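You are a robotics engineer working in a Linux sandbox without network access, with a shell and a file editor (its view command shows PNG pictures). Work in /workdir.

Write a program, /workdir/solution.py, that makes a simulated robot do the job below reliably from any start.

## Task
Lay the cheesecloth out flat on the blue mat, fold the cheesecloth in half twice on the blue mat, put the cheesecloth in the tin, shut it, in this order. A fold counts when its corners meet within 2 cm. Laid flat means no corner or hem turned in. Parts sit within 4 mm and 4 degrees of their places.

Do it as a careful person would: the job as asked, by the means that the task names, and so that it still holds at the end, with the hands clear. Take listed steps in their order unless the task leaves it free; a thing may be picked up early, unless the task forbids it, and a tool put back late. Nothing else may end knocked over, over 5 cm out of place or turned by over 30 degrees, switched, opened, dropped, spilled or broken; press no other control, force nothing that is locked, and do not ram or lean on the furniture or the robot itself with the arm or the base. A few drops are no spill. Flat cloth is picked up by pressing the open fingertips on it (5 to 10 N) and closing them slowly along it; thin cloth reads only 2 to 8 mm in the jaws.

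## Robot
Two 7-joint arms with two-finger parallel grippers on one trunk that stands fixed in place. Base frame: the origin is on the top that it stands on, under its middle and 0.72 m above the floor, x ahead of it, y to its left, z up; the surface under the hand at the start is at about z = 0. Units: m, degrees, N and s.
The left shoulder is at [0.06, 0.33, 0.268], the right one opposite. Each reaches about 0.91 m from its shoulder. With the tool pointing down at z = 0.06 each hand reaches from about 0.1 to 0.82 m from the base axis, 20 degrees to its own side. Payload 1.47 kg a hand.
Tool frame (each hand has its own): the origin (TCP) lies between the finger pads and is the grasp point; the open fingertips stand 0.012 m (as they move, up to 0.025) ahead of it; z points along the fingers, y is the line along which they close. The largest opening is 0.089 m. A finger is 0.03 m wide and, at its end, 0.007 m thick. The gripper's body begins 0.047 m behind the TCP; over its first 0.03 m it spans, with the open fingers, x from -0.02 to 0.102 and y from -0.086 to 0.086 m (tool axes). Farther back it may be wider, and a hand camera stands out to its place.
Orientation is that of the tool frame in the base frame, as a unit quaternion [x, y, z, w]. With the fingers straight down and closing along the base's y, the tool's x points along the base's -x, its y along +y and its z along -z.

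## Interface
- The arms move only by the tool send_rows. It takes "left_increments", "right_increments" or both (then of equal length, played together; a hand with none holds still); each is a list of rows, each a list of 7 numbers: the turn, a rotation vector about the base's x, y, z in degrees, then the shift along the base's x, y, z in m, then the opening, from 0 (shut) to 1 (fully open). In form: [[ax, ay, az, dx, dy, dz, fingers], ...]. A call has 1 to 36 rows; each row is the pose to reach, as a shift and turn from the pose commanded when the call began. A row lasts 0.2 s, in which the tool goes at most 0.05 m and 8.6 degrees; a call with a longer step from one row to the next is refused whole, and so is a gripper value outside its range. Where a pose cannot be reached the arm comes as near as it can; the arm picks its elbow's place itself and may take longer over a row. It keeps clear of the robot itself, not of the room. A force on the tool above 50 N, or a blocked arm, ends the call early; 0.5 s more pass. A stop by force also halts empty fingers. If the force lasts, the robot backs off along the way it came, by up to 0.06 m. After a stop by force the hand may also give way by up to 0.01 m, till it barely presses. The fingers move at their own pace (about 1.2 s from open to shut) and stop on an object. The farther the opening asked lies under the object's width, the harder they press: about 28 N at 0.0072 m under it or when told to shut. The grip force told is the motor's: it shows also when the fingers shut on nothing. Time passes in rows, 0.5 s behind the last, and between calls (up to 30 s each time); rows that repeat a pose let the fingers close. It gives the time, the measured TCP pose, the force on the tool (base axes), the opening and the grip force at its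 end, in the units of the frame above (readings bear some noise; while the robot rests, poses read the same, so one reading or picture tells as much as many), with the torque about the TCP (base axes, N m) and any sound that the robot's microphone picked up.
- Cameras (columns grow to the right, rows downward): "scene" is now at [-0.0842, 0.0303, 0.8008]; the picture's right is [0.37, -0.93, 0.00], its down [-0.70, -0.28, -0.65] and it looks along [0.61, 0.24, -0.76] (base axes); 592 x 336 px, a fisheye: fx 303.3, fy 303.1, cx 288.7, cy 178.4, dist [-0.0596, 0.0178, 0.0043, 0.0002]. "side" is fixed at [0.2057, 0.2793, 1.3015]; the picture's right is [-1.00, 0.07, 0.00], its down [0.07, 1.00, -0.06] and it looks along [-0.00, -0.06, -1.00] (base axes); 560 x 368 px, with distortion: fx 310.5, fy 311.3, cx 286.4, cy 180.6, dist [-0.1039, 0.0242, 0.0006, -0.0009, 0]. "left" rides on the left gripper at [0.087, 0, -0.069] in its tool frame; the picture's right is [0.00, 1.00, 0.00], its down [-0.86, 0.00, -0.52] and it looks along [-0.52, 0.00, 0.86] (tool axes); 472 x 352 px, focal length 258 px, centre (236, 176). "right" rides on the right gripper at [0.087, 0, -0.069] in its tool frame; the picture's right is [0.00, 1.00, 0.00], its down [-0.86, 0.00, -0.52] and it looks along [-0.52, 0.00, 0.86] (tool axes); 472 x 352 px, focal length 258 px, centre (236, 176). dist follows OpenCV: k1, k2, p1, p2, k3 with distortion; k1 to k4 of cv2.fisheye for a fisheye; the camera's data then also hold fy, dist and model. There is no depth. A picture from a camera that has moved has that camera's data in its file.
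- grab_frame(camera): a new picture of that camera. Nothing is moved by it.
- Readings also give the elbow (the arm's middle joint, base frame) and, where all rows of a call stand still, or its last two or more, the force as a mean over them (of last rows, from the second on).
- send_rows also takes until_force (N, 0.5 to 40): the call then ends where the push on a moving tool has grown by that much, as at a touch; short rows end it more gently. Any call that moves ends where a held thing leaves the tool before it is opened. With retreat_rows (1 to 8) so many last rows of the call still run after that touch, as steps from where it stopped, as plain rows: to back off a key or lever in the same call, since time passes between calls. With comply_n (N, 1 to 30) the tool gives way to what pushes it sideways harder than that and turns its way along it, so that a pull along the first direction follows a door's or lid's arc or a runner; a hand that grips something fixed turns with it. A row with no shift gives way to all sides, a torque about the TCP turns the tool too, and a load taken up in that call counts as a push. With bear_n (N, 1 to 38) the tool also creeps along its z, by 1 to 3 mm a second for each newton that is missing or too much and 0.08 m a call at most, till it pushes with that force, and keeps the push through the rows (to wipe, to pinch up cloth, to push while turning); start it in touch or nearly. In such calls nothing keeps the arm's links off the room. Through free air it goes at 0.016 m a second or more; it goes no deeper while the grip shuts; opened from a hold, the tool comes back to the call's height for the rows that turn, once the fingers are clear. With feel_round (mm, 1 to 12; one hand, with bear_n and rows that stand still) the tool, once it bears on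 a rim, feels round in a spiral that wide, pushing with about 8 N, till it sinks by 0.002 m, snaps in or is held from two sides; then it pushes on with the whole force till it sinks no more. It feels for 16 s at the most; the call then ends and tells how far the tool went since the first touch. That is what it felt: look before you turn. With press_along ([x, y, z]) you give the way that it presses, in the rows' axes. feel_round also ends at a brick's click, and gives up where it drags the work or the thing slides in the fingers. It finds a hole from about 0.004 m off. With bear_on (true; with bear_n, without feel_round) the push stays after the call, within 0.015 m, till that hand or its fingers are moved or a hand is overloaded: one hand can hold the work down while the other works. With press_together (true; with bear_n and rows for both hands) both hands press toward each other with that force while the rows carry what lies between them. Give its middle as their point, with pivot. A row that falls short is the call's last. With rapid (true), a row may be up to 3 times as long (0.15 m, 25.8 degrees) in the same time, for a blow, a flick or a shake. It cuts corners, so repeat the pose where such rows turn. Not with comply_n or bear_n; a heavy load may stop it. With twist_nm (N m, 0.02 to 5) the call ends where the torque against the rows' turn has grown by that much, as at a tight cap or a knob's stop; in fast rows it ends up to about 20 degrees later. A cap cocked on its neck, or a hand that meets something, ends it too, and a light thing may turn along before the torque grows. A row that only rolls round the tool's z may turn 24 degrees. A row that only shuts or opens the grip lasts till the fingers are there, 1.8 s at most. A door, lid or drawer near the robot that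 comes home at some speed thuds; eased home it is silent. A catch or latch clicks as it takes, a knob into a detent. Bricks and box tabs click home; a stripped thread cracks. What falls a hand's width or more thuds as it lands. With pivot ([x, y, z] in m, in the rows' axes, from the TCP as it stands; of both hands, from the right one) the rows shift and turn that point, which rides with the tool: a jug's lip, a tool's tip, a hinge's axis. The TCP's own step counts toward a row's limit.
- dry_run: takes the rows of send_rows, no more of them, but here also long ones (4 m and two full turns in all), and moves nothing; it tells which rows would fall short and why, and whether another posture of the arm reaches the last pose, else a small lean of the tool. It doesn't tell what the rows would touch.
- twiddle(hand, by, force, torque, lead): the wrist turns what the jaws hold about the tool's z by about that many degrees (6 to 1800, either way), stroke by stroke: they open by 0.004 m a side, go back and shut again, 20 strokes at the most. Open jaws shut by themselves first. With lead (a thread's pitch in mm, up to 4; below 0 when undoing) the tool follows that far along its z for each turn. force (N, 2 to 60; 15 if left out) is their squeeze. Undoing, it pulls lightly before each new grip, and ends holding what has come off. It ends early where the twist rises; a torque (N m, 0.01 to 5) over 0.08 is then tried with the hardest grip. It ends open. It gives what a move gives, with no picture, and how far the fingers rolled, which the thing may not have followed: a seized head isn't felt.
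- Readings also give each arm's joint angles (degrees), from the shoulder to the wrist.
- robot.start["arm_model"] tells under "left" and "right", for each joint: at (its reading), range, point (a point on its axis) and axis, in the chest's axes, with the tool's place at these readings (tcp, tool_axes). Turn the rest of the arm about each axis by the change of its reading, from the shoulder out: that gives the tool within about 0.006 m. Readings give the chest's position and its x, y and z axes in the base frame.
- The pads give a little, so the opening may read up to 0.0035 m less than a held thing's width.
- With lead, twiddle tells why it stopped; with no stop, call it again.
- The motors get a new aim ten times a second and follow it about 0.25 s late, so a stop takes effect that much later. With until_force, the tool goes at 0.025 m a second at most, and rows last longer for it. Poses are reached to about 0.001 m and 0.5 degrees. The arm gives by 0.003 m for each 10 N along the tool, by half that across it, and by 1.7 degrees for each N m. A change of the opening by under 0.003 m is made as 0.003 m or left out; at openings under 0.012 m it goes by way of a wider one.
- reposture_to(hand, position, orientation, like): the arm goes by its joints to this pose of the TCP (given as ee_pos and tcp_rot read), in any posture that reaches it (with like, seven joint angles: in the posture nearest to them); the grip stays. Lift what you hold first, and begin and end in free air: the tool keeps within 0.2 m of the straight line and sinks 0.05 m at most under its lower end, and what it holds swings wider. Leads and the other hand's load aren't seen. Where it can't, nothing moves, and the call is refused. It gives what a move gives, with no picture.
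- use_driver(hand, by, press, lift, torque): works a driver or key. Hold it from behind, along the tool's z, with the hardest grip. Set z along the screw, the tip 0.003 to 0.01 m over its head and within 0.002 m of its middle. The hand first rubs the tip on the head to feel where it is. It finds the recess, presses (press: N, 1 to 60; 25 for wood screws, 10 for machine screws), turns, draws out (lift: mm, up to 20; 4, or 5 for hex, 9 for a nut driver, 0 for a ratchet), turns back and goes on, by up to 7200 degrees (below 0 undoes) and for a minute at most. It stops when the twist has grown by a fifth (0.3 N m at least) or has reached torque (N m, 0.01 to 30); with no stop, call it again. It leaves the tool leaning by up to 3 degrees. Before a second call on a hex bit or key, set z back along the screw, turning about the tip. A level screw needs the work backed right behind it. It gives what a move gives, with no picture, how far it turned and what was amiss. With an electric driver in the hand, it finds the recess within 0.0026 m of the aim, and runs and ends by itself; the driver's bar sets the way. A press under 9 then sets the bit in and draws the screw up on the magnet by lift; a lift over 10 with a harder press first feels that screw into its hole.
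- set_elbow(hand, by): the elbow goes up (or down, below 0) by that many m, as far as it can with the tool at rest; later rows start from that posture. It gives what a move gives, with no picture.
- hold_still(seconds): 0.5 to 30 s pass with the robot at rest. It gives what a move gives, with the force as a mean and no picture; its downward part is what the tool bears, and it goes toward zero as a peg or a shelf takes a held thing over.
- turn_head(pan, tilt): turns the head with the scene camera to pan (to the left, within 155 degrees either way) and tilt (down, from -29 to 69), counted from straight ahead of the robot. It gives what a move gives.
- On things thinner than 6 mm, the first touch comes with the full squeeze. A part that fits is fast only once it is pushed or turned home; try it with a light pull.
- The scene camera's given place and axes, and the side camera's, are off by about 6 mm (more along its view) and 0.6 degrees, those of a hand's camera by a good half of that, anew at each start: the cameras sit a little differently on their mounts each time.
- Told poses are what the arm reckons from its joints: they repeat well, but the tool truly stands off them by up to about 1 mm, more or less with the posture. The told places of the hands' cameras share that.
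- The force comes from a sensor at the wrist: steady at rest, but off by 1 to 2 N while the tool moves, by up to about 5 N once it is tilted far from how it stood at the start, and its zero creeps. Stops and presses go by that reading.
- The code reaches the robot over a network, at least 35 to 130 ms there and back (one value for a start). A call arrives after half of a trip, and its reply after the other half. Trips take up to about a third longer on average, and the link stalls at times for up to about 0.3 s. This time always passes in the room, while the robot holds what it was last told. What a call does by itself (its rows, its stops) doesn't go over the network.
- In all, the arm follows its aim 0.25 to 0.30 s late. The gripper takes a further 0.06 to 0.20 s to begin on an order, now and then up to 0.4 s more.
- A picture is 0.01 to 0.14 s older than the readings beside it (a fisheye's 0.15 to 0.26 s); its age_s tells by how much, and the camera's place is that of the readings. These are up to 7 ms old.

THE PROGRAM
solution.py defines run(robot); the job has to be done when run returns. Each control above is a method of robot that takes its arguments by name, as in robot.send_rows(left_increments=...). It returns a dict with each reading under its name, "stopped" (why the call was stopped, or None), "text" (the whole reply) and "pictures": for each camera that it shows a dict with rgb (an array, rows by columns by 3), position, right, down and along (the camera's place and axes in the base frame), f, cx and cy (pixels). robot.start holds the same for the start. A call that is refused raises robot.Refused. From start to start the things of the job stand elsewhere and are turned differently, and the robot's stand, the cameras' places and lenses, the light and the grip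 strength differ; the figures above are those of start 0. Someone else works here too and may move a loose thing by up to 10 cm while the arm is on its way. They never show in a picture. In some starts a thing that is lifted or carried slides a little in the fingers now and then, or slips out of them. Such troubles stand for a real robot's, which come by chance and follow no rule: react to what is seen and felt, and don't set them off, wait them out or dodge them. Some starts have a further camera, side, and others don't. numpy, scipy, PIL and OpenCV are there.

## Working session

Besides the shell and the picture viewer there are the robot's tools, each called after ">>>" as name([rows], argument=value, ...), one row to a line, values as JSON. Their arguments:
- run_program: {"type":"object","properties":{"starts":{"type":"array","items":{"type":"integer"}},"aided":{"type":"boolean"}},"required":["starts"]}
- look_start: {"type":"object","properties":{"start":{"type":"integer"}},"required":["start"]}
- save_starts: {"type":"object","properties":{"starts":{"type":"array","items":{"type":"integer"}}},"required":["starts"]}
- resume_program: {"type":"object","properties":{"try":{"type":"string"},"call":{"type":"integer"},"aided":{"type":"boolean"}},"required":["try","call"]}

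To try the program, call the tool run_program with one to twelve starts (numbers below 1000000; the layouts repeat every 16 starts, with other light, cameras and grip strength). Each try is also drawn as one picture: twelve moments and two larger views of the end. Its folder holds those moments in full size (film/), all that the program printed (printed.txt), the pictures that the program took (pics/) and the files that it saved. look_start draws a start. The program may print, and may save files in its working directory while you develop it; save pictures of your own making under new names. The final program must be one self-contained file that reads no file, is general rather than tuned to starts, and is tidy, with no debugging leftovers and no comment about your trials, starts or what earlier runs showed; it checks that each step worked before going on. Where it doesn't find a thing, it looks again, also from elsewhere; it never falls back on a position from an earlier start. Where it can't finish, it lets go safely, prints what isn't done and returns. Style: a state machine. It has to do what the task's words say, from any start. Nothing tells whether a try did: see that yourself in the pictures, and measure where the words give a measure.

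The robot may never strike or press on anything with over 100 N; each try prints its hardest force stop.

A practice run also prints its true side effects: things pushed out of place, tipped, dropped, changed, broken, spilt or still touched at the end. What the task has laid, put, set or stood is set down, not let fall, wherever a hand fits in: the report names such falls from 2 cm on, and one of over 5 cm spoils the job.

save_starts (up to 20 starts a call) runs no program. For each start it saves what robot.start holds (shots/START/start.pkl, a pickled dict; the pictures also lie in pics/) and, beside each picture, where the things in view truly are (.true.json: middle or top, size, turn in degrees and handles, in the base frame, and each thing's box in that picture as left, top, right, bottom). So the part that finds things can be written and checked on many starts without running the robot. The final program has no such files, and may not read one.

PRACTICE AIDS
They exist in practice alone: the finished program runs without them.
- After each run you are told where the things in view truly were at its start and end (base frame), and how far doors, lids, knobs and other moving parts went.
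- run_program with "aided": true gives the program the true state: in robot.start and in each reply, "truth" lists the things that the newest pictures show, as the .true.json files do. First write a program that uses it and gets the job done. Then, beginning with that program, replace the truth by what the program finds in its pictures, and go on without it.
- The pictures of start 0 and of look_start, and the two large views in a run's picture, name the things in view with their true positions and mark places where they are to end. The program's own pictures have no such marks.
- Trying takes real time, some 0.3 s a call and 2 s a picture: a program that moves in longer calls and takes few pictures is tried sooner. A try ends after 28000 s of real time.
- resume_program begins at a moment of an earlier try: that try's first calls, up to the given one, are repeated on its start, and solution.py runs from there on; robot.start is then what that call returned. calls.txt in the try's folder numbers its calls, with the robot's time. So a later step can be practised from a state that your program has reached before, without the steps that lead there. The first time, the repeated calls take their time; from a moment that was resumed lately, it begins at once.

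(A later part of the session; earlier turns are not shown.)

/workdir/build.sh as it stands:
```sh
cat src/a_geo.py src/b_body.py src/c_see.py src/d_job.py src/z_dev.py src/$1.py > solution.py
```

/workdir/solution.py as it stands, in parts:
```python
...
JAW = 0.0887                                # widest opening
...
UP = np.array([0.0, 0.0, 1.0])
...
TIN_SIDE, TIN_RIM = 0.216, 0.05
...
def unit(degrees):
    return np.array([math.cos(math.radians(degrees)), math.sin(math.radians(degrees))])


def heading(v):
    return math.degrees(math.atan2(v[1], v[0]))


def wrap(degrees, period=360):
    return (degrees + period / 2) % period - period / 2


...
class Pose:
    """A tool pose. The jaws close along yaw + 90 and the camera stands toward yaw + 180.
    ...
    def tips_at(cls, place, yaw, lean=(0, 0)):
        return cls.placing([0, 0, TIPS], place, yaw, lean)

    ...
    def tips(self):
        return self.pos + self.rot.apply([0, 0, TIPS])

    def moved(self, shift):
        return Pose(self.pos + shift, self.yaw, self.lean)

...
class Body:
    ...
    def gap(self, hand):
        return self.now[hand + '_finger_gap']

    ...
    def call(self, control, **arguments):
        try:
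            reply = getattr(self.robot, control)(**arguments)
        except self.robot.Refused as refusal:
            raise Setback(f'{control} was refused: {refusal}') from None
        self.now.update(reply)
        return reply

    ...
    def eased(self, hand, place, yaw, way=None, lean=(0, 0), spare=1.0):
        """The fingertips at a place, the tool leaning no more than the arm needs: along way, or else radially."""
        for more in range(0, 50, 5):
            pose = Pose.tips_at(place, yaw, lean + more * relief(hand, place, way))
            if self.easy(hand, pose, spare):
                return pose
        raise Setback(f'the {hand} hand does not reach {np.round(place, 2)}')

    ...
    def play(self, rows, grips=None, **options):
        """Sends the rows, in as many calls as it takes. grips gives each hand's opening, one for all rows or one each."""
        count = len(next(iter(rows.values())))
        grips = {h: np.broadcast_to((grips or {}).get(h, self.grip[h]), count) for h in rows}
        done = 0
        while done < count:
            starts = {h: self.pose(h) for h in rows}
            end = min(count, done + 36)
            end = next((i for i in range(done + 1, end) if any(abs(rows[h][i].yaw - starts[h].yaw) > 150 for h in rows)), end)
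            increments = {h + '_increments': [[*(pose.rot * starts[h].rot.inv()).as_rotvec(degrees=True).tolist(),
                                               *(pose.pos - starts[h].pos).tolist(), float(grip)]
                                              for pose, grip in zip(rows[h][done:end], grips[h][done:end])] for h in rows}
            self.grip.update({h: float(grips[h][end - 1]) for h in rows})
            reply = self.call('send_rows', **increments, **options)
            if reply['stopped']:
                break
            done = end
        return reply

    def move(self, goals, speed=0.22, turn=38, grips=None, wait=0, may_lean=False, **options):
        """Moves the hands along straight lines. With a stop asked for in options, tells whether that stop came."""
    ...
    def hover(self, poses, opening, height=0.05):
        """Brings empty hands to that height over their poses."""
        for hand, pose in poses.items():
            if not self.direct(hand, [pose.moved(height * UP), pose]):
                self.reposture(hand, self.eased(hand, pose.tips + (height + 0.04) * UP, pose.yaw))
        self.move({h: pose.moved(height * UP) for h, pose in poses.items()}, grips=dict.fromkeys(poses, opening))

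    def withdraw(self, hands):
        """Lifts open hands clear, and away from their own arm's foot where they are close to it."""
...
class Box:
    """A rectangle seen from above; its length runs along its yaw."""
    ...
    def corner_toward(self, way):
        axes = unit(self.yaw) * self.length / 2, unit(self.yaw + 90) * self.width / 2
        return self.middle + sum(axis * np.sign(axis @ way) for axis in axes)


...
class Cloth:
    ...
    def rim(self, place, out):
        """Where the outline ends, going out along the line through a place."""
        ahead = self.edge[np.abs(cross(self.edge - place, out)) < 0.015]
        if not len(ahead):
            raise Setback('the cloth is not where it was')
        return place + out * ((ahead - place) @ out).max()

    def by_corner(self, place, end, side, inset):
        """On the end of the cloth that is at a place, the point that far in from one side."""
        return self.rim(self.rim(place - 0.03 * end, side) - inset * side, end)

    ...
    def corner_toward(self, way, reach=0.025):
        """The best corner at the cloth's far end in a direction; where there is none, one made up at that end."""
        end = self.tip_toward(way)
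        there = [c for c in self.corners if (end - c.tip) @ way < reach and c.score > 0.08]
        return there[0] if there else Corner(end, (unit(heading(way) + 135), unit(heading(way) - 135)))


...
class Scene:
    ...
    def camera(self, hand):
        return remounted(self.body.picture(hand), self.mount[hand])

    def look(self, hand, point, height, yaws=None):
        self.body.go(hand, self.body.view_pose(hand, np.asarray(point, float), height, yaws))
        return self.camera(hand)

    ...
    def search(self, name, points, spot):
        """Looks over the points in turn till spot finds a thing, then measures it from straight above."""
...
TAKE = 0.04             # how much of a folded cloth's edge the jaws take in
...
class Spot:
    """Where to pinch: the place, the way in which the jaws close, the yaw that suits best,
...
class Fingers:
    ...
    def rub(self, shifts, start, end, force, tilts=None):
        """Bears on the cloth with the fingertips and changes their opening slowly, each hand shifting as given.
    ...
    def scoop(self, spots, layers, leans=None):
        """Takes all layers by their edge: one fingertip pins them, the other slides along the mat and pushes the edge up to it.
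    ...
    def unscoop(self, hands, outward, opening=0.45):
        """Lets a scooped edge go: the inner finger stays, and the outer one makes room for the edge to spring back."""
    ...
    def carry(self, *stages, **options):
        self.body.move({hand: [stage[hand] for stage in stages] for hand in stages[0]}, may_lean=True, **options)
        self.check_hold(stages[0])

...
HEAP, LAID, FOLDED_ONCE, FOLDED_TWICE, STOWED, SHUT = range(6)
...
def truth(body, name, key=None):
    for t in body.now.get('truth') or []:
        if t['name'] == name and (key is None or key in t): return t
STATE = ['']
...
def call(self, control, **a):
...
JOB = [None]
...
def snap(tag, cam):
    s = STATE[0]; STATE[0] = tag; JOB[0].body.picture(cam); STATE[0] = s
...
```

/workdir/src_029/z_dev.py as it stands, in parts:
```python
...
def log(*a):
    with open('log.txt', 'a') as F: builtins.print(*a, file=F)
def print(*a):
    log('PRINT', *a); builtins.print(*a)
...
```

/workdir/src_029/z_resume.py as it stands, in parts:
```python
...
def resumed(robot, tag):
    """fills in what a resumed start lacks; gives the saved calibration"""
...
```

View /tmp/m1.png

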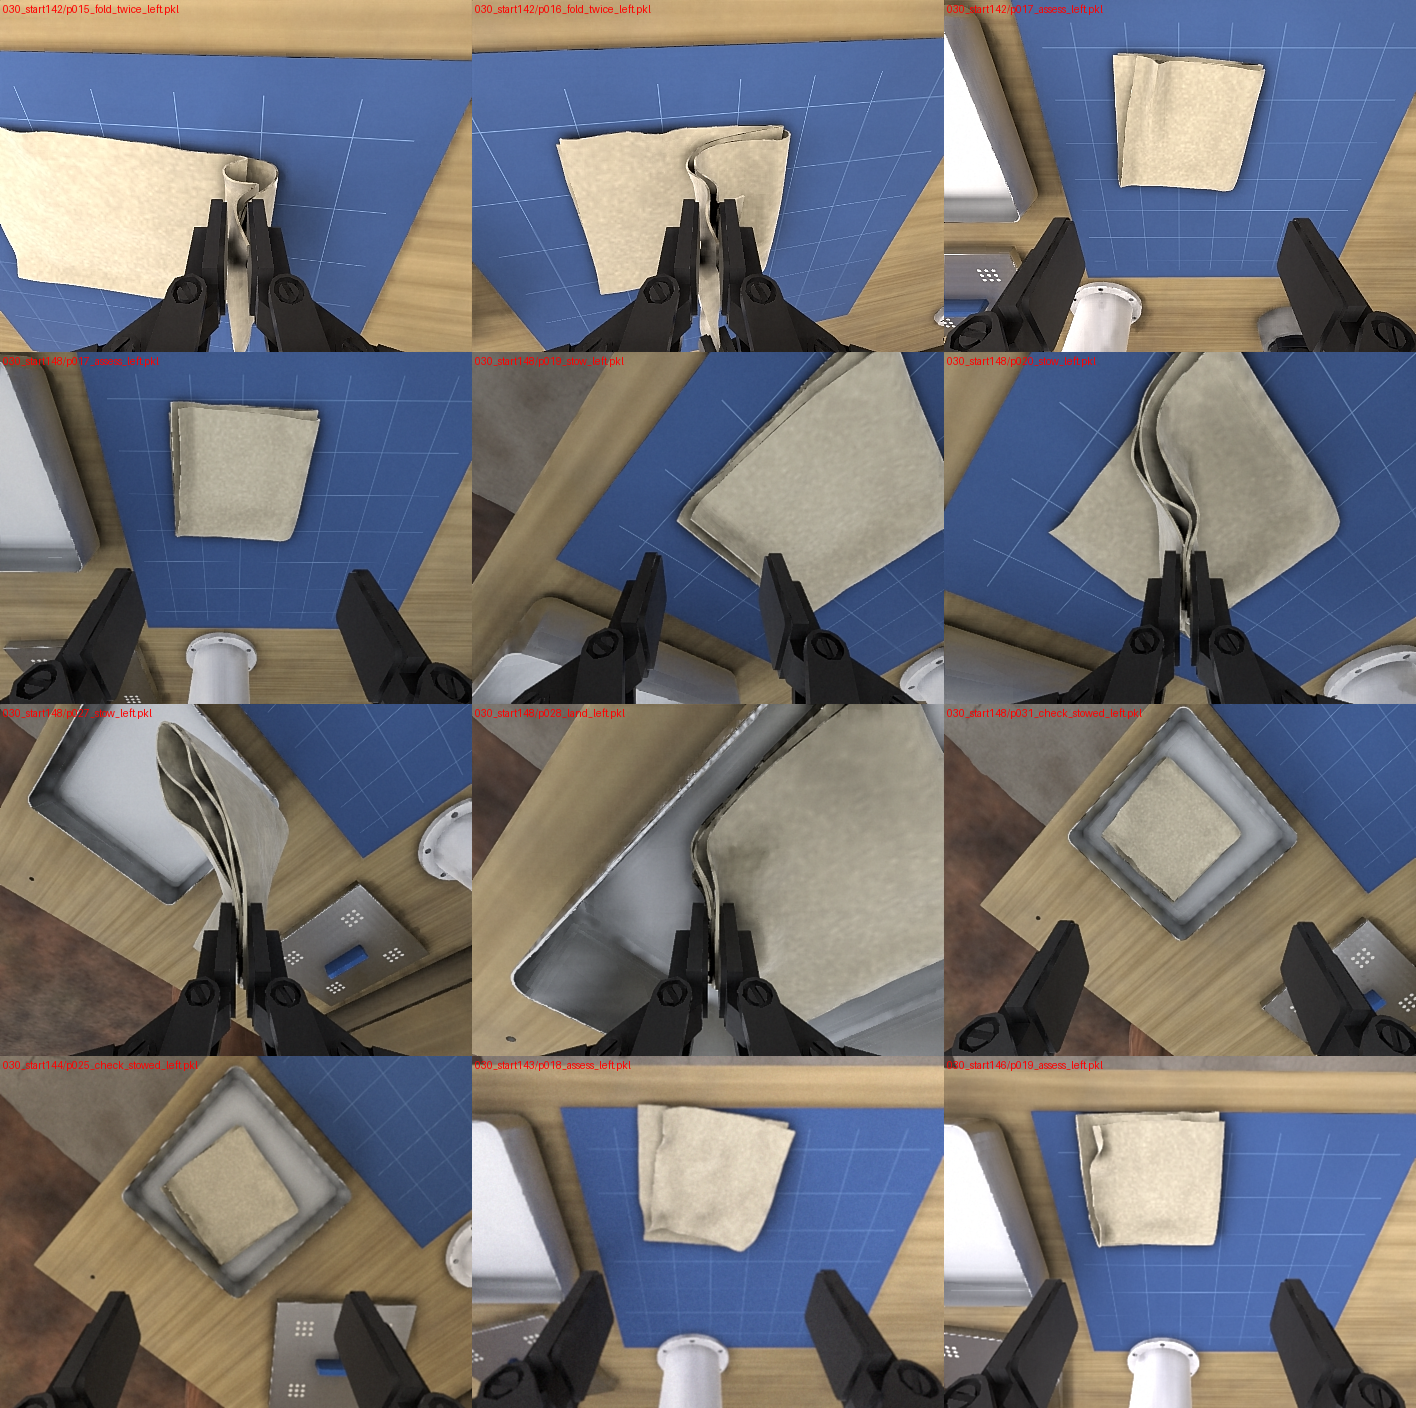

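```bash
cd /workdir; cat src/x8.py; cat src/x6.py | head -40; for r in 022 023 024 025 026; do echo == $r; grep RES runs/${r}_start116/log.txt | cut -c1-150; done; sed -n '/== fold_twice/,/== recover/p' runs/030_start143/log.txt | cut -c1-170
```

```text
exec(open('/workdir/src/z_resume.py').read())
def setup(job): pass
def own(tag, pic=True):
    job = JOB[0]
    if pic: snap(tag, 'left')
    c = np.array(truth(job.body, 'cheesecloth')['own_corners']); p = job.body.pose('left').tips
    log('RES', tag, 'hand', p[1:].round(3), 'free', c[0], c[1], 'diff', ((c[1] - c[0]) * 1e3).round(), 'held', ((c[3] - c[2]) * 1e3).round(), job.body.gap('left'), job.body.gap('right'))
def _run(robot):
    job = self = resumed(robot, '021'); job.stage = FOLDED_ONCE; STATE[0] = 'x'
    job.cloth = job.scene.cloth('left', job.scene.camera('left'))
    body, fingers, scene, cloth, box = self.body, self.fingers, self.scene, self.cloth, self.cloth.box()
    along = unit(90 + wrap(box.yaw - 90, 180))
    ahead, end = unit(heading(along) - 90), cloth.rim(box.middle, -along)
    far, near = (cloth.rim(end + 0.03 * along, side) - 0.03 * along for side in (ahead, -ahead))
    spots = {'left': Spot(cloth.rim(far - 0.02 * ahead, -along), along, -180, 90),
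             'right': Spot(cloth.rim(near + 0.012 * ahead, -along), along, 0, 90)}
    body.go('left', body.eased('left', [*(far + 0.2 * along), 0.1], -180))
    down = fingers.scoop(spots, STRIP_TAKE, {'left': 4 * along, 'right': 3 * along + 14 * ahead})
    start, beside = down['left'].tips[:2], (down['right'].tips - down['left'].tips)[:2] @ ahead
    def at(place, z, pitch=-12, turn=0.0):
        side, left = unit(turn), unit(turn + 90)
        return {'left': Pose.tips_at([*place, z], turn - 180, pitch * left - 6 * side),
                'right': Pose.tips_at([*(place + beside * side), z + 0.002], turn, 7 * left + 14 * side)}
    fingers.carry(at(start + 0.005 * along, 0.025, 0, heading(ahead)), at(start + 0.04 * along, 0.07, -4), speed=0.1)
    own('peek', False); own('peek')
    x, y = min(scene.mat_high[0], 0.47) - 0.035, scene.mat_low[1]
    def go(*pts, **k):
        fingers.carry(*(at((x, y + p[0]), *p[1:]) for p in pts), **{'speed': 0.1, **k}); own(str(pts[-1][:2]))
    go((0.1, 0.2), (0.0, 0.29), (-0.02, 0.3), speed=0.12, wait=3)
    go((0.02, 0.27), (0.12, 0.2))
    go((0.22, 0.11, -18))
    go((0.285, 0.04, -22))
    go((0.25, 0.07, -20), (0.18, 0.095, -14))
    go((0.12, 0.08, -6))
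    go((0.075, 0.045, -6), (0.055, 0.02, -6))
    log('RES second')
    go((0.1, 0.1), (0.1, 0.2), (0.0, 0.29), (-0.02, 0.3), speed=0.12, wait=3)
    go((0.02, 0.27), (0.12, 0.2), (0.22, 0.11, -18), (0.26, 0.07, -20))
    go((0.19, 0.105, -14), (0.12, 0.085, -6), speed=0.18)
    go((0.075, 0.045, -6), (0.055, 0.02, -6), speed=0.15)
    os.system('grep RES log.txt >> printed.txt')
exec(open('/workdir/src/z_resume.py').read())
def setup(job): pass
LEFT_LYING = -1
def cycle(job, take, tilt, into_tin):
    body, fingers, scene = job.body, job.fingers, job.scene
    cloth = job.cloth = job.find_cloth(); box = cloth.box(); log('RES before', spread(body))
    if into_tin: tin = scene.find_tin()
    along = unit(wrap(box.yaw, 90) + 90)
    fingers.scoop('left', cloth.rim(box.middle, -along), along, take, tilt)
    here, drop = body.pose('left'), CLOTH_SIDE / 2 + 0.004 - take
    fingers.carry({'left': body.eased('left', [*(here.tips[:2] + along * 0.05), drop + 0.09], here.yaw)}, speed=0.1, wait=3)
    snap('hang', 'left'); log('RES hang', take, tilt, body.gap('left'), spread(body))
    middle, way = (tin.middle, unit(tin.yaw + 90)) if into_tin else (np.array([scene.mat_high[0] - 0.11, scene.mat_low[1] + 0.2]), unit(90))
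    def at(offset, z): return {'left': body.eased('left', [*(middle + way * offset), z], here.yaw + wrap(heading(way) - heading(along)), spare=0.4)}
    end = 0.078 - drop
    if into_tin:
        fingers.carry(at(0.15, drop + 0.09), at(0.15, drop + 0.025), speed=0.12, wait=2)
        fingers.carry(at(0.05, drop + 0.015), at(end + 0.035, 0.07), at(end + 0.01, 0.04), at(end, 0.014), speed=0.08)
    else:
        fingers.carry(at(0.14, drop + 0.02), speed=0.12, wait=2)
        fingers.carry(at(0.09, drop - 0.03), at(end + 0.03, 0.035), at(end, 0.014), speed=0.1)
    snap('land', 'left')
    fingers.let_go(['left'], 0.4, -way)
    job.cloth_at = middle
def _run(robot):
    job = resumed(robot, '018'); job.stage = FOLDED_TWICE; STATE[0] = 'x'
    for take, tilt in ((0.035, 4), (0.03, 6), (0.04, 2)): cycle(job, take, tilt, False)
    cycle(job, 0.035, 4, True)
    job.check_stowed(); log('RES tin', spread(job.body))
    os.system('grep RES log.txt >> printed.txt')
== 022
RES peek hand [0.154 0.063] free [0.46  0.377 0.004] [0.466 0.372 0.005] diff [ 6. -5.  1.] held [-10.   1.   0.] 0.0047 0.002
RES peek hand [0.154 0.063] free [0.46  0.377 0.004] [0.466 0.372 0.005] diff [ 6. -5.  1.] held [-10.   1.   0.] 0.0047 0.002
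RES (-0.02, 0.3) hand [0.03  0.299] free [0.477 0.025 0.03 ] [0.486 0.028 0.04 ] diff [ 9.  3. 10.] held [-11.   1.  -1.] 0.0047 0.002
RES (0.12, 0.2) hand [0.169 0.2  ] free [0.475 0.062 0.007] [0.487 0.075 0.004] diff [12. 13. -3.] held [-10.   1.  -1.] 0.0043 0.002
RES (0.22, 0.11) hand [0.269 0.109] free [0.475 0.064 0.008] [0.487 0.078 0.004] diff [12. 14. -4.] held [-11.   1.  -1.] 0.0043 0.002
RES (0.285, 0.04) hand [0.335 0.04 ] free [0.472 0.079 0.008] [0.484 0.093 0.004] diff [12. 14. -4.] held [-11.   0.  -1.] 0.0043 0.002
RES (0.18, 0.095) hand [0.228 0.096] free [0.472 0.079 0.008] [0.484 0.093 0.004] diff [12. 14. -4.] held [-11.   1.  -1.] 0.0043 0.002
RES (0.12, 0.08) hand [0.169 0.079] free [0.472 0.079 0.008] [0.484 0.093 0.004] diff [12. 14. -4.] held [-11.   1.   0.] 0.0043 0.002
RES (0.055, 0.02) hand [0.104 0.02 ] free [0.473 0.079 0.008] [0.484 0.093 0.004] diff [11. 14. -4.] held [-10.   1.  -1.] 0.0043 0.002
RES second
RES (-0.02, 0.3) hand [0.03 0.3 ] free [0.481 0.026 0.032] [0.487 0.028 0.04 ] diff [6. 2. 8.] held [-11.   1.   0.] 0.0043 0.002
RES (0.26, 0.07) hand [0.31 0.07] free [0.478 0.069 0.008] [0.488 0.085 0.004] diff [10. 16. -4.] held [-11.   0.  -1.] 0.0043 0.002
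RES (0.12, 0.085) hand [0.169 0.085] free [0.478 0.069 0.007] [0.488 0.085 0.004] diff [10. 16. -3.] held [-11.   1.  -1.] 0.0043 0.002
RES (0.055, 0.02) hand [0.104 0.02 ] free [0.479 0.069 0.007] [0.488 0.085 0.004] diff [ 9. 16. -3.] held [-11.   1.  -1.] 0.0043 0.002
== 023
RES hover hand [0.456 0.241 0.059] [0.455 0.382 0.004] [[7, -3, 1], [8, -298, 1], [4, -299, 0]] 0.0335 0.0339
RES scooped hand [0.444 0.241 0.004] [0.455 0.379 0.004] [[7, -6, 1], [-5, -291, 1], [-8, -293, 0]] 0.0031 0.0039
RES y0 hand [0.438 0.241 0.053] [0.448 0.367 0.004] [[5, -10, 2], [8, -263, 2], [1, -271, 0]] 0.0023 0.0035
RES y60 hand [0.444 0.302 0.165] [0.418 0.278 0.004] [[55, 41, 71], [60, 4, 54], [8, -10, 2]] 0.0023 0.0035
RES y-140 hand [0.444 0.1   0.017] [0.436 0.244 0.004] [[28, -15, 0], [59, -70, 0], [8, -9, 0]] 0.0023 0.0035
RES freed hand [0.462 0.1   0.019] [0.436 0.244 0.004] [[28, -15, 0], [59, -68, 0], [8, -9, 0]] 0.0355 0.0035
RES end hand [0.421 0.171 0.186] [0.437 0.244 0.004] [[27, -15, 0], [58, -68, 0], [8, -9, 0]] 0.0889 0.0889
== 024
RES peek hand [0.444 0.163 0.057] [0.461 0.375 0.004] [[7, -4, 1], [0, -215, 51], [-9, -213, 50]] 0.0047 0.0023 -0.3 [-0.03, -0.02, -0.01]
RES over hand [0.446 0.292 0.075] [0.461 0.377 0.004] [[6, -4, 1], [2, -87, 70], [-7, -87, 68]] 0.0047 0.0023 0.5 [-0.01, -0.04, 0.01]
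RES land hand [0.446 0.353 0.017] [0.459 0.383 0.004] [[6, -3, 2], [4, -33, 11], [-6, -32, 11]] 0.0047 0.0023 -0.1 [-0.26, 0.02, 0.02]
RES open hand [0.446 0.374 0.025] [0.459 0.384 0.004] [[6, -3, 1], [4, -7, 20], [-11, -21, 21]] 0.0441 0.0441 -0.1 [0.0, -0.02, 0.0]
== 025
RES peek hand [0.445 0.163 0.057] [0.46  0.376 0.004] [[7, -3, 1], [0, -215, 50], [-7, -214, 45]] 0.0047 0.0027 -0.1 [0.07, -0.1, 0.01]
RES over hand [0.447 0.292 0.075] [0.46  0.377 0.004] [[7, -4, 1], [2, -87, 70], [-5, -88, 65]] 0.0043 0.0027 -0.2 [0.01, -0.04, 0.0]
RES land hand [0.446 0.351 0.018] [0.46  0.38  0.004] [[6, -4, 3], [1, -31, 12], [-6, -32, 9]] 0.0043 0.0027 2.0 [-0.01, -0.07, -0.01]
RES open hand [0.446 0.374 0.025] [0.459 0.381 0.004] [[6, -3, 1], [3, -12, 18], [-9, -21, 21]] 0.0445 0.0445 -0.3 [-0.01, -0.05, 0.01]
RES sweep12 hand [0.446 0.385 0.021] [0.459 0.382 0.004] [[6, -4, 1], [2, -2, 18], [-9, -19, 22]] 0.0445 0.0445 -0.4 [-0.02, -0.07, 0.02]
RES sweep24 hand [0.446 0.398 0.021] [0.459 0.382 0.004] [[6, -4, 1], [2, -4, 19], [-8, -20, 22]] 0.0445 0.0445 -0.2 [-0.03, -0.04, 0.0]
RES sweep36 hand [0.446 0.41  0.021] [0.459 0.382 0.004] [[6, -4, 1], [3, -4, 19], [-8, -20, 22]] 0.0445 0.0445 -0.1 [0.0, -0.02, 0.0]
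RES sweep48 hand [0.446 0.421 0.022] [0.459 0.382 0.004] [[6, -4, 1], [3, -4, 19], [-8, -20, 22]] 0.0445 0.0445 -0.3 [-0.02, -0.06, 0.01]
RES up hand [0.446 0.421 0.082] [0.459 0.382 0.004] [[6, -4, 1], [3, -4, 19], [-8, -20, 22]] 0.0445 0.0445 -0.3 [-0.04, -0.05, 0.02]
RES end hand [0.422 0.312 0.186] [0.459 0.382 0.004] [[6, -4, 1], [3, -4, 19], [-8, -20, 22]] 0.0885 0.0885 -0.3 [0.0, -0.09, -0.01]
== 026
RES peek hand [0.445 0.163 0.057] [0.461 0.375 0.004] [[7, -3, 1], [2, -215, 52], [-3, -215, 50]] 0.0066 0.002 -0.6 [-0.02, -0.02, 0.01]
RES over hand [0.446 0.292 0.075] [0.461 0.375 0.004] [[7, -3, 1], [3, -85, 72], [-2, -87, 68]] 0.0062 0.002 -0.5 [0.0, -0.06, 0.01]
RES land hand [0.447 0.351 0.017] [0.461 0.377 0.004] [[6, -2, 1], [4, -28, 13], [-1, -30, 10]] 0.0062 0.002 -0.1 [0.01, -0.02, 0.0]
RES open hand [0.446 0.374 0.025] [0.461 0.377 0.004] [[6, -2, 1], [2, 5, 15], [-3, -5, 19]] 0.0441 0.0449 -0.3 [-0.02, -0.05, 0.01]
RES down hand [0.453 0.365 0.015] [0.461 0.377 0.004] [[6, -2, 1], [1, 6, 15], [-2, -2, 18]] 0.0441 0.0449 -0.1 [0.01, -0.07, 0.0]
RES sweep-20 hand [0.452 0.383 0.015] [0.461 0.377 0.004] [[6, -2, 1], [1, 6, 15], [-2, -2, 18]] 0.0441 0.0449 -0.4 [0.02, -0.08, -0.02]
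RES sweep-5 hand [0.452 0.399 0.016] [0.461 0.377 0.004] [[6, -2, 1], [1, 9, 12], [-2, 4, 11]] 0.0441 0.0449 -0.1 [0.02, -0.04, 0.0]
RES sweep12 hand [0.453 0.416 0.015] [0.461 0.377 0.004] [[6, -2, 1], [2, 11, 7], [-2, 1, 15]] 0.0441 0.0449 -0.3 [0.0, -0.1, -0.02]
RES up hand [0.452 0.415 0.053] [0.461 0.377 0.004] [[6, -2, 1], [1, 8, 13], [-2, 1, 15]] 0.0441 0.0449 -0.5 [-0.02, -0.04, -0.01]
RES again hand [0.452 0.392 0.014] [0.461 0.377 0.004] [[6, -2, 1], [1, 8, 13], [-2, 1, 15]] 0.0441 0.0449 -0.3 [0.0, -0.07, -0.01]
RES press hand [0.454 0.392 0.008] [0.463 0.38  0.003] [[6, -2, 1], [1, 9, 10], [-2, 4, 9]] 0.0449 0.0449 7.3 [-0.24, -0.01, -0.02]
RES up hand [0.45  0.393 0.05 ] [0.462 0.38  0.004] [[5, -2, 1], [1, 9, 12], [-1, 2, 15]] 0.0441 0.0449 0.0 [-0.01, -0.02, -0.01]
RES end hand [0.421 0.312 0.185] [0.462 0.38  0.004] [[5, -2, 1], [1, 9, 12], [-1, 2, 15]] 0.0889 0.0889 -0.8 [0.01, -0.07, 0.0]
202.6 == fold_twice (stage 2; call 88)
209.4 pic 15 fold_twice own [[0.447, 0.379, 0.004], [0.456, 0.374, 0.006], [0.457, 0.081, 0.012], [0.452, 0.082, 0.004]] open 0.5 top 0.02
     B([0.3748 0.2082] yaw 89.8 0.2570 x 0.1687 top 0.0000) fill 0.699 sight 0.50 sides [0.185 0.254 0.16  0.173]
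     scoop 0.0032 left [0.4435 0.1145 0.0045]
     scoop 0.002 right [0.3308 0.1191 0.0072]
216.2 pic 16 fold_twice own [[0.451, 0.372, 0.004], [0.46, 0.367, 0.006], [0.458, 0.156, 0.08], [0.441, 0.141, 0.053]] open 0.38 top 0.082
     B([0.3789 0.2742] yaw 91.8 0.2429 x 0.1708 top 0.0000) fill 0.696 sight 0.60 sides [0.18  0.163 0.166 0.156]
218.8 pic 17 fold_twice own [[0.451, 0.372, 0.004], [0.46, 0.367, 0.006], [0.462, 0.295, 0.097], [0.433, 0.262, 0.065]] open 0.27 top 0.1
     B([0.374  0.2883] yaw 179.6 0.1849 x 0.1685 top 0.0000) fill 0.655 sight 0.64 sides [0.163 0.165 0.17  0.163]
227.3 == assess (stage 3; call 103)
233.0 pic 18 assess own [[0.455, 0.373, 0.004], [0.463, 0.367, 0.004], [0.468, 0.372, 0.004], [0.464, 0.346, 0.023]] open 0.26 top 0.03
     B([0.3824 0.3042] yaw 172.1 0.1674 x 0.1613 top 0.0000) fill 0.913 sight 1.00 sides [0.156 0.13  0.153 0.159]
PRINT assess: the cloth does not lie as it should
233.0 == recover (stage 0; call 107)
```

```bash
cd /workdir; python3 - <<'E'
import re,glob,numpy as np
for d in sorted(glob.glob('runs/01[3-9]_*')+glob.glob('runs/02[0]_*')):
    first=False; prev=st=''
    try: L=open(d+'/log.txt').readlines()
    except: continue
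    for l in L:
        m=re.match(r'[\d.]+ == (\w+)',l)
        if m: prev,st=st,m[1]; first=True; continue
        m=re.match(r'[\d.]+ pic (\d+) (\w+) own (\[\[.*\]\]) open ([\d.]+)',l)
        if m and prev=='fold_twice' and first:
            first=False; c=np.array(eval(m[3])); print(d[5:],m[1],((c-c[c[:,2].argmin()])*1e3).round().astype(int).tolist())
E
grep -n "def fold_twice" -A34 src_018/d_job.py; grep -n "TAKE" src_018/d_job.py | head -3; grep RES runs/019*/log.txt
```

```text
014_start2 18 [[0, 0, 0], [9, -5, 0], [-1, -53, 14], [5, -131, 15]]
014_start3 18 [[0, 0, 0], [3, -3, 5], [-25, -83, 9], [37, -129, 0]]
014_start4 18 [[0, 0, 0], [6, -2, 3], [-7, -47, 7], [15, -149, 0]]
014_start6 19 [[0, 0, 0], [1, -3, 1], [-21, -73, 6], [-16, -150, 2]]
015_start2 29 [[0, 0, 0], [2, 1, 3], [-10, 5, 3], [-14, -5, 8]]
015_start3 28 [[0, 0, 0], [16, -2, 0], [10, -6, 2], [8, -16, 20]]
015_start4 28 [[0, 0, 0], [12, -6, 3], [9, -1, 6], [8, -8, 10]]
015_start7 29 [[0, 0, 0], [10, 0, 18], [8, 3, 21], [-1, -7, 29]]
018_start102 20 [[3, 0, 1], [4, -12, 17], [0, 0, 0], [6, -4, 0]]
018_start104 18 [[0, 0, 0], [5, -4, 1], [-5, 2, 3], [-5, -16, 7]]
018_start105 22 [[0, 0, 0], [5, -1, 9], [-3, 0, 8], [1, -6, 9]]
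018_start106 18 [[0, 0, 0], [2, -2, 1], [-8, 25, 0], [-3, 4, 15]]
018_start106 29 [[0, 0, 0], [-8, -3, 0], [-9, -35, 5], [-2, -4, 17]]
018_start108 18 [[0, 0, 0], [11, -3, 0], [8, -1, 12], [-64, -116, 5]]
018_start109 19 [[0, 0, 0], [3, -2, 1], [3, 4, 2], [5, -12, 7]]
018_start110 19 [[0, 0, 0], [7, -3, 1], [1, 6, 7], [-62, -73, 25]]
018_start111 18 [[0, 0, 0], [5, -2, 1], [-3, 24, 0], [0, 10, 12]]
018_start112 21 [[0, 0, 0], [8, -2, 0], [-5, 14, 12], [-61, -99, 16]]
018_start113 20 [[0, 0, 0], [7, -4, 0], [3, -1, 9], [-70, -113, 5]]
020_start114 22 [[0, 0, 0], [2, -1, 1], [-4, 0, 3], [-97, -127, 13]]
020_start116 22 [[0, 0, 0], [1, -1, 1], [-10, 13, 0], [-22, -19, 12]]
020_start116 37 [[-2, -2, 17], [-12, -25, 18], [0, 0, 0], [-5, -7, 10]]
020_start118 23 [[0, 0, 0], [3, -2, 1], [-9, 5, 3], [-37, -13, 19]]
020_start125 22 [[0, 0, 0], [1, -1, 1], [-6, 3, 7], [-18, -24, 23]]
020_start126 22 [[0, 0, 0], [3, -2, 1], [-6, 4, 2], [-21, -20, 14]]
410:    def fold_twice(self):
411-        """Turns the strip's right end over onto its left end."""
412-        body, fingers, box, take = self.body, self.fingers, self.cloth.box(), STRIP_TAKE
413-        along = unit(90 + wrap(box.yaw - 90, 180))
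414-        source, target = self.cloth.rim(box.middle, -along), self.cloth.rim(box.middle, along)
415-        fingers.scoop('left', source, along, take, 3.5)
416-        self.stage, here = FOLDED_TWICE, body.pose('left')
417-
418-        def short_of(distance, z, pitch):
419-            return {'left': body.eased('left', [*(target - along * (take + distance)), z], here.yaw, lean=-along * pitch, spare=0.4)}
420-
421-        way = (target - here.tips[:2]) @ along - take
422-        fingers.carry(short_of(0.6 * way, 0.10, 7), short_of(0.05, 0.07, 14), speed=0.1)
423-        cloth = self.scene.cloth('left', self.scene.camera('left'))
424-        if cloth is not None and length(cloth.rim(target, along) - target) < 0.04:
425-            target = cloth.rim(target, along)
426-        fingers.carry(short_of(0.012, 0.04, 20), short_of(0.0, 0.016, 20), speed=0.08, wait=1)
427-        fingers.let_go(['left'], 0.4, along)
428-        self.cloth_at = target - along * CLOTH_SIDE / 4
429-        return self.assess
430-
431-    # ---- the tin
432-
433-    def stow(self):
434-        """Takes the packet by its open left edge, so that no layer can shift, and lays it down in the tin."""
435-        body, fingers, scene, box = self.body, self.fingers, self.scene, self.cloth.box()
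436-        tin = self.tin = scene.find_tin(self.tin)
437-        out, drop = unit(wrap(box.yaw, 90) + 90), CLOTH_SIDE / 2 - PACKET_TAKE
438-        fingers.scoop('left', self.cloth.rim(box.middle, out), -out, PACKET_TAKE, 6)
439-        here = body.pose('left')
440-
441-        def over_tin(offset, z):
442-            ahead = unit(tin.yaw + 90)
443-            return {'left': body.eased('left', [*(tin.middle + ahead * offset), z], here.yaw + wrap(heading(ahead) - heading(out)), spare=0.4)}
444-
11:STRIP_TAKE, PACKET_TAKE = 0.027, 0.032      # how much of the folded cloth's edge the jaws take in
412:        body, fingers, box, take = self.body, self.fingers, self.cloth.box(), STRIP_TAKE
437:        out, drop = unit(wrap(box.yaw, 90) + 90), CLOTH_SIDE / 2 - PACKET_TAKE
RES before spread 134 rel [[0, 0, 0], [7, -4, 0], [3, -1, 9], [-70, -113, 5]]
RES hang 0.035 4 0.004 spread 60 rel [[0, 0, 0], [21, 4, 14], [18, 18, 14], [43, 20, 36]]
RES before spread 46 rel [[0, 0, 0], [14, -11, 0], [13, -10, 4], [28, -36, 4]]
RES hang 0.03 6 0.01 spread 79 rel [[0, 0, 0], [31, 15, 20], [22, 37, 23], [39, 49, 48]]
RES before spread 49 rel [[0, 0, 0], [23, -5, 0], [20, -8, 4], [35, -34, 2]]
RES hang 0.04 2 0.0052 spread 60 rel [[0, 0, 0], [28, 5, 15], [22, 21, 15], [42, 22, 37]]
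RES before spread 43 rel [[0, 0, 0], [22, -3, 0], [24, -5, 1], [34, -27, 2]]
RES hang 0.035 4 0.0056 spread 60 rel [[0, 0, 0], [31, 8, 10], [28, 25, 15], [40, 30, 33]]
RES tin spread 42 rel [[0, 0, 0], [24, -14, 0], [21, -19, 3], [23, -35, 6]]
```

```bash
cd /workdir; cat > src/z_exp.py <<'E'
exec(open('/workdir/src/z_resume.py').read())
RUN = int(re.search(r'/(\d+)_start', os.getcwd()).group(1))
def setup(job): pass
def own(tag, pic=False):
    job = JOB[0]
    if pic: snap(tag, 'left')
    c = np.array(truth(job.body, 'cheesecloth')['own_corners']); p = job.body.pose('left').tips
    D = c[:, None] - c
    log('RES', tag, 'hand', p.round(3), c[0], ((c[1:] - c[0]) * 1e3).round().astype(int).tolist(), '2D %.0f 3D %.0f' % (np.linalg.norm(D[..., :2], axis=2).max() * 1e3, np.linalg.norm(D, axis=2).max() * 1e3), 'g', job.body.gap('left'), job.body.gap('right'), job.body.now['left_ft_force'][2], job.body.now['left_ft_torque'])
E
cat > src/x10.py <<'E'
exec(open('/workdir/src/z_exp.py').read())
def _run(robot):
    job = self = resumed(robot, '030'); job.stage = FOLDED_TWICE; STATE[0] = 'x'
    job.cloth = job.scene.cloth('left', job.scene.camera('left'))
    body, fingers, scene, cloth, box = self.body, self.fingers, self.scene, self.cloth, self.cloth.box()
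    tin = Box(np.array(truth(body, 'tin', 'centre')['centre'][:2]), 0, TIN_SIDE, TIN_SIDE)
    own('start')
    yaw = wrap(box.yaw, 90); V = RUN % 3
    def put(here, out, diagonal, drop, end):
        def raised(back, z): return {'left': body.eased('left', [*(here.tips[:2] - out * back), z], here.yaw)}
        def over_tin(offset, z): return {'left': body.eased('left', [*(tin.middle + diagonal * offset), z], here.yaw + wrap(heading(diagonal) - heading(out)), spare=0.4)}
        fingers.carry(raised(0.005, 0.025), raised(0.04, 0.06), speed=0.1); own('peek', True)
        fingers.carry(raised(0.1, drop + 0.08), speed=0.1)
        first = end - drop - 0.003
        fingers.carry(over_tin(first, drop + 0.08), speed=0.12, wait=3); own('hang', True)
        fingers.carry(over_tin(first, drop + 0.025), over_tin(first + 0.04, drop - 0.025), over_tin(end - 0.047, 0.075), over_tin(end - 0.012, 0.04), over_tin(end, 0.014), speed=0.08, wait=1)
        own('land', True)
        fingers.unscoop(['left'], diagonal, 0.35); own('freed')
        body.withdraw(['left']); own('end')
        scene.look('left', tin.middle, 0.28, [-180]); own('look', True)
    if V == 1:
        out = unit(yaw - 135); log('RES fold corner')
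        down = fingers.scoop({'left': Spot(cloth.rim(box.corner_toward(out), out), -out, -225, 0)}, 2); own('scooped')
        put(down['left'], out, unit(-135), 0.175, 0.066)
    elif V == 2:
        log('RES long press, far edge')
        out, left = unit(yaw), unit(yaw + 90)
        tip = cloth.by_corner(cloth.rim(box.middle, left), left, out, 0.015) - 0.008 * left
        pose = Pose.tips_at([*tip, 0.014], -180)
        body.hover({'left': pose}, 0.0); body.move({'left': pose})
        body.call('send_rows', left_increments=[[0] * 7] * 8, bear_n=10, bear_on=True); own('pressed')
        body.call('hold_still', seconds=30); own('pressed30')
        body.move({'left': pose.moved(0.04 * UP)}); own('up')
        body.call('hold_still', seconds=30); own('rest30')
        spot = cloth.by_corner(cloth.rim(box.middle, out), out, left, 0.035)
        down = fingers.scoop({'left': Spot(spot, -out, -270, 0)}, 3); own('scooped', True)
        put(down['left'], out, unit(20), 0.15, 0.05)
    else:
        log('RES stepwise')
        out = unit(yaw + 45); edge = cloth.rim(box.corner_toward(out), out); w = 0.046
        pose = Pose.tips_at([*(edge - out * (TAKE - w / 2)), 0.010], -225 + yaw, -out * 4)
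        body.hover({'left': pose}, w / JAW); body.move({'left': pose}, speed=0.1)
        for w2 in (0.038, 0.03, 0.022, 0.014, 0.0):
            fingers.rub({'left': -out * (w - w2) / 2}, w / JAW, w2 / JAW, 14); w = w2; own('w%d' % (w * 1e3), True)
            c = np.array(truth(body, 'cheesecloth')['own_corners']); face = body.pose('left').tips[:2] @ out + body.gap('left') / 2
            log('RES     beyond face', ((c[:, :2] @ out - face) * 1e3).round(), 'z', c[:, 2])
        put(body.pose('left'), out, unit(45), 0.175, 0.06)
E
sh build.sh x10; python3 -c "compile(open('solution.py').read(),'s','exec')"; sed -n 92,95p runs/030_start148/calls.txt | cut -c1-200
```

```text
92 194.7 s send_rows
93 194.7 s grab_frame
94 197.0 s send_rows
95 197.1 s grab_frame
```

>>> resume_program(try="030_start148", call=93, aided=true)

```text
start 148: the program ran to its end; ended at 223 s after 18 calls; force stops 0; side effects: none; picture: runs/031_start148/film.png
truly, at the start (base frame, m): cheesecloth middle [0.307, -0.13, 0.018], its own corners [[0.217, -0.14, 0.001], [0.213, -0.053, 0.001], [0.297, -0.02, 0.001], [0.443, -0.204, 0.001]], 36% lying open; blue mat top [0.325, 0.25, 0.003], turned 90.0 degrees; tin top [0.402, 0.59, 0.004], turned 90.0 degrees; tin lid middle [-0.012, 0.582, 0.02], turned 94.0 degrees; tin middle [0.402, 0.59, 0.025], turned 90.0 degrees
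truly, at the end (base frame, m): cheesecloth middle [0.397, 0.589, 0.01], its own corners [[0.443, 0.662, 0.005], [0.442, 0.672, 0.015], [0.47, 0.658, 0.016], [0.477, 0.644, 0.013]], 27% lying open; blue mat top [0.325, 0.25, 0.003], turned 90.0 degrees; tin top [0.402, 0.59, 0.004], turned 90.0 degrees; tin lid middle [-0.012, 0.582, 0.02], turned 94.0 degrees; tin middle [0.402, 0.59, 0.025], turned 90.0 degrees
['x'] 692
```

>>> resume_program(try="030_start148", call=93, aided=true)

```text
start 148: the program ran to its end; ended at 290 s after 26 calls; force stops 0; side effects: none; picture: runs/032_start148/film.png
truly, at the start (base frame, m): cheesecloth middle [0.307, -0.13, 0.018], its own corners [[0.217, -0.14, 0.001], [0.213, -0.053, 0.001], [0.297, -0.02, 0.001], [0.443, -0.204, 0.001]], 36% lying open; blue mat top [0.325, 0.25, 0.003], turned 90.0 degrees; tin top [0.402, 0.59, 0.004], turned 90.0 degrees; tin lid middle [-0.012, 0.582, 0.02], turned 94.0 degrees; tin middle [0.402, 0.59, 0.025], turned 90.0 degrees
truly, at the end (base frame, m): cheesecloth middle [0.408, 0.568, 0.015], its own corners [[0.48, 0.612, 0.005], [0.472, 0.64, 0.006], [0.472, 0.641, 0.009], [0.473, 0.628, 0.022]], 22% lying open; blue mat top [0.325, 0.25, 0.003], turned 90.0 degrees; tin top [0.402, 0.59, 0.004], turned 90.0 degrees; tin lid middle [-0.012, 0.582, 0.02], turned 94.0 degrees; tin middle [0.402, 0.59, 0.025], turned 90.0 degrees
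['x'] 260
```

>>> resume_program(try="030_start148", call=93, aided=true)

```text
start 148: the program ran to its end; ended at 230 s after 26 calls; force stops 0; side effects: none; picture: runs/033_start148/film.png
truly, at the start (base frame, m): cheesecloth middle [0.307, -0.13, 0.018], its own corners [[0.217, -0.14, 0.001], [0.213, -0.053, 0.001], [0.297, -0.02, 0.001], [0.443, -0.204, 0.001]], 36% lying open; blue mat top [0.325, 0.25, 0.003], turned 90.0 degrees; tin top [0.402, 0.59, 0.004], turned 90.0 degrees; tin lid middle [-0.012, 0.582, 0.02], turned 94.0 degrees; tin middle [0.402, 0.59, 0.025], turned 90.0 degrees
truly, at the end (base frame, m): cheesecloth middle [0.397, 0.587, 0.008], its own corners [[0.473, 0.627, 0.005], [0.466, 0.651, 0.012], [0.474, 0.653, 0.017], [0.473, 0.645, 0.024]], 27% lying open; blue mat top [0.325, 0.25, 0.003], turned 90.0 degrees; tin top [0.402, 0.59, 0.004], turned 90.0 degrees; tin lid middle [-0.012, 0.582, 0.02], turned 94.0 degrees; tin middle [0.402, 0.59, 0.025], turned 90.0 degrees
['x'] 158
```

```bash
cd /workdir; for r in 031 032 033; do echo == $r; grep "RES\|Error\|Setback" runs/${r}_start148/log.txt | cut -c1-170; done
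```

```text
== 031
RES start hand [0.415 0.303 0.186] [0.463 0.373 0.004] [[4, -7, 10], [11, -6, 15], [6, -13, 16]] 2D 14 3D 21 g 0.0884 0.0889 0.3 [-0.02, -0.02, -0.02]
RES fold corner
RES scooped hand [0.35  0.265 0.005] [0.462 0.373 0.004] [[5, -7, 11], [11, -6, 15], [8, -12, 15]] 2D 14 3D 21 g 0.0033 0.0889 8.8 [0.09, -0.1, 0.0]
RES peek hand [0.377 0.292 0.056] [0.464 0.373 0.004] [[4, -7, 10], [10, -6, 14], [8, -12, 15]] 2D 14 3D 21 g 0.0033 0.0889 0.3 [0.05, -0.06, -0.01]
RES hang hand [0.482 0.669 0.255] [0.475 0.683 0.088] [[12, 18, 9], [30, 17, 8], [47, 17, 15]] 2D 50 3D 52 g 0.0033 0.0889 0.0 [0.04, -0.07, -0.02]
RES land hand [0.355 0.544 0.015] [0.443 0.662 0.005] [[-1, 10, 10], [27, -3, 10], [34, -18, 8]] 2D 45 3D 45 g 0.0033 0.0889 0.6 [0.02, -0.07, -0.01]
RES freed hand [0.344 0.532 0.014] [0.443 0.661 0.005] [[-1, 11, 10], [27, -3, 11], [34, -18, 8]] 2D 45 3D 45 g 0.0317 0.0889 0.4 [-0.01, -0.01, -0.01]
RES end hand [0.344 0.533 0.105] [0.443 0.662 0.005] [[-1, 10, 10], [27, -4, 11], [34, -18, 8]] 2D 45 3D 45 g 0.0312 0.0889 0.5 [-0.03, -0.06, -0.02]
RES look hand [0.377 0.59  0.167] [0.443 0.662 0.005] [[-1, 10, 10], [27, -4, 11], [34, -18, 8]] 2D 45 3D 45 g 0.0889 0.0889 0.8 [0.03, 0.02, 0.0]
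== 032
RES start hand [0.415 0.303 0.186] [0.463 0.373 0.004] [[4, -7, 10], [11, -6, 15], [6, -13, 16]] 2D 14 3D 21 g 0.0884 0.0889 0.3 [-0.02, -0.02, -0.02]
RES long press, far edge
RES pressed hand [0.46  0.366 0.006] [0.465 0.373 0.003] [[8, -3, 1], [11, -3, 2], [6, -10, 3]] 2D 12 3D 12 g 0.0 0.0889 8.9 [-0.04, 0.06, -0.03]
RES pressed30 hand [0.46  0.365 0.006] [0.465 0.373 0.003] [[8, -3, 1], [11, -3, 2], [6, -10, 3]] 2D 12 3D 12 g 0.0 0.0889 8.8 [-0.01, 0.04, -0.02]
RES up hand [0.457 0.366 0.05 ] [0.463 0.373 0.004] [[7, -5, 8], [12, -5, 12], [7, -11, 12]] 2D 13 3D 18 g 0.0 0.0889 0.1 [0.04, -0.02, -0.02]
RES rest30 hand [0.457 0.366 0.049] [0.463 0.373 0.004] [[7, -5, 8], [12, -5, 12], [7, -11, 12]] 2D 13 3D 18 g 0.0 0.0889 0.0 [0.05, -0.03, -0.02]
RES scooped hand [0.438 0.341 0.005] [0.451 0.365 0.004] [[3, -3, 9], [-1, 3, 14], [-5, -2, 16]] 2D 8 3D 17 g 0.0117 0.0889 11.9 [0.07, 0.03, -0.03]
RES peek hand [0.392 0.344 0.052] [0.45  0.375 0.004] [[-48, -2, 43], [-52, -1, 49], [-52, -10, 66]] 2D 53 3D 85 g 0.0103 0.0889 -0.1 [0.04, -0.03, -0.02]
RES hang hand [0.305 0.555 0.23 ] [0.418 0.556 0.037] [[-111, 28, 192], [-111, 29, 197], [-115, 10, 215]] 2D 115 3D 244 g 0.0073 0.0889 -0.1 [0.04, -0.02, -0.04]
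RES land hand [0.45  0.607 0.015] [0.48  0.61  0.005] [[-24, 24, 10], [-27, 26, 15], [-32, 8, 32]] 2D 37 3D 46 g 0.0073 0.0889 2.8 [0.06, 0.01, -0.04]
RES freed hand [0.464 0.612 0.013] [0.48  0.612 0.005] [[-8, 28, 1], [-8, 30, 6], [-7, 16, 19]] 2D 31 3D 32 g 0.0308 0.0889 0.3 [0.05, -0.05, -0.01]
RES end hand [0.464 0.612 0.103] [0.48  0.612 0.005] [[-8, 28, 1], [-8, 29, 4], [-7, 16, 17]] 2D 30 3D 30 g 0.0304 0.0889 0.2 [0.04, 0.0, -0.01]
RES look hand [0.377 0.59  0.166] [0.48  0.612 0.005] [[-8, 28, 1], [-8, 29, 4], [-7, 16, 17]] 2D 30 3D 30 g 0.0889 0.0889 1.0 [0.09, 0.02, 0.02]
== 033
RES start hand [0.415 0.303 0.186] [0.463 0.373 0.004] [[4, -7, 10], [11, -6, 15], [6, -13, 16]] 2D 14 3D 21 g 0.0884 0.0889 0.3 [-0.02, -0.02, -0.02]
RES stepwise
RES w38 hand [0.456 0.355 0.004] [0.464 0.373 0.004] [[5, -6, 11], [8, -8, 16], [5, -12, 17]] 2D 13 3D 21 g 0.0376 0.0889 13.9 [-0.11, 0.27, -0.04]
RES     beyond face [-1. -1. -0. -5.] z [0.004 0.015 0.02  0.021]
RES w30 hand [0.453 0.353 0.005] [0.458 0.368 0.005] [[5, -6, 11], [8, -8, 19], [10, -10, 19]] 2D 14 3D 24 g 0.0297 0.0889 13.5 [-0.11, 0.2, -0.03]
RES     beyond face [-1. -1. -0. -0.] z [0.005 0.016 0.024 0.024]
RES w22 hand [0.451 0.351 0.006] [0.453 0.363 0.006] [[5, -5, 14], [4, -10, 20], [8, -14, 25]] 2D 16 3D 30 g 0.0211 0.0889 13.2 [-0.07, 0.18, -0.04]
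RES     beyond face [-1. -0. -4. -4.] z [0.006 0.02  0.026 0.031]
RES w14 hand [0.448 0.348 0.006] [0.449 0.359 0.004] [[3, -7, 19], [-1, -14, 27], [0, -18, 30]] 2D 18 3D 35 g 0.0132 0.0889 13.5 [-0.03, 0.12, -0.01]
RES     beyond face [  1.  -1.  -9. -10.] z [0.004 0.023 0.031 0.034]
RES w0 hand [0.444 0.344 0.006] [0.448 0.357 0.004] [[-3, -12, 20], [-2, -13, 28], [-2, -16, 32]] 2D 16 3D 36 g 0.0044 0.0889 11.8 [0.03, 0.06, -0.03]
RES     beyond face [10. -0. -0. -2.] z [0.004 0.024 0.032 0.036]
RES peek hand [0.41  0.316 0.054] [0.46  0.369 0.004] [[-49, -53, 67], [-48, -54, 76], [-48, -57, 79]] 2D 75 3D 109 g 0.004 0.0889 0.3 [0.03, -0.11, -0.01]
RES hang hand [0.319 0.507 0.254] [0.43  0.544 0.041] [[-109, -36, 231], [-108, -37, 239], [-107, -40, 243]] 2D 115 3D 269 g 0.004 0.0889 0.1 [0.02, -0.07, -0.02]
RES land hand [0.445 0.633 0.015] [0.474 0.627 0.005] [[-28, 5, 28], [-28, 4, 36], [-27, 1, 40]] 2D 28 3D 48 g 0.004 0.0889 0.1 [0.05, -0.04, -0.02]
RES freed hand [0.455 0.643 0.014] [0.473 0.627 0.005] [[-7, 24, 8], [-2, 21, 21], [0, 18, 21]] 2D 25 3D 30 g 0.0317 0.0889 0.3 [0.02, -0.02, -0.01]
RES end hand [0.456 0.643 0.105] [0.473 0.627 0.005] [[-7, 24, 7], [1, 26, 12], [0, 18, 19]] 2D 26 3D 29 g 0.0317 0.0889 0.5 [0.01, -0.05, -0.02]
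RES look hand [0.376 0.59  0.166] [0.473 0.627 0.005] [[-7, 24, 7], [1, 26, 12], [0, 18, 19]] 2D 26 3D 29 g 0.0889 0.0889 0.6 [0.05, 0.02, 0.01]
```

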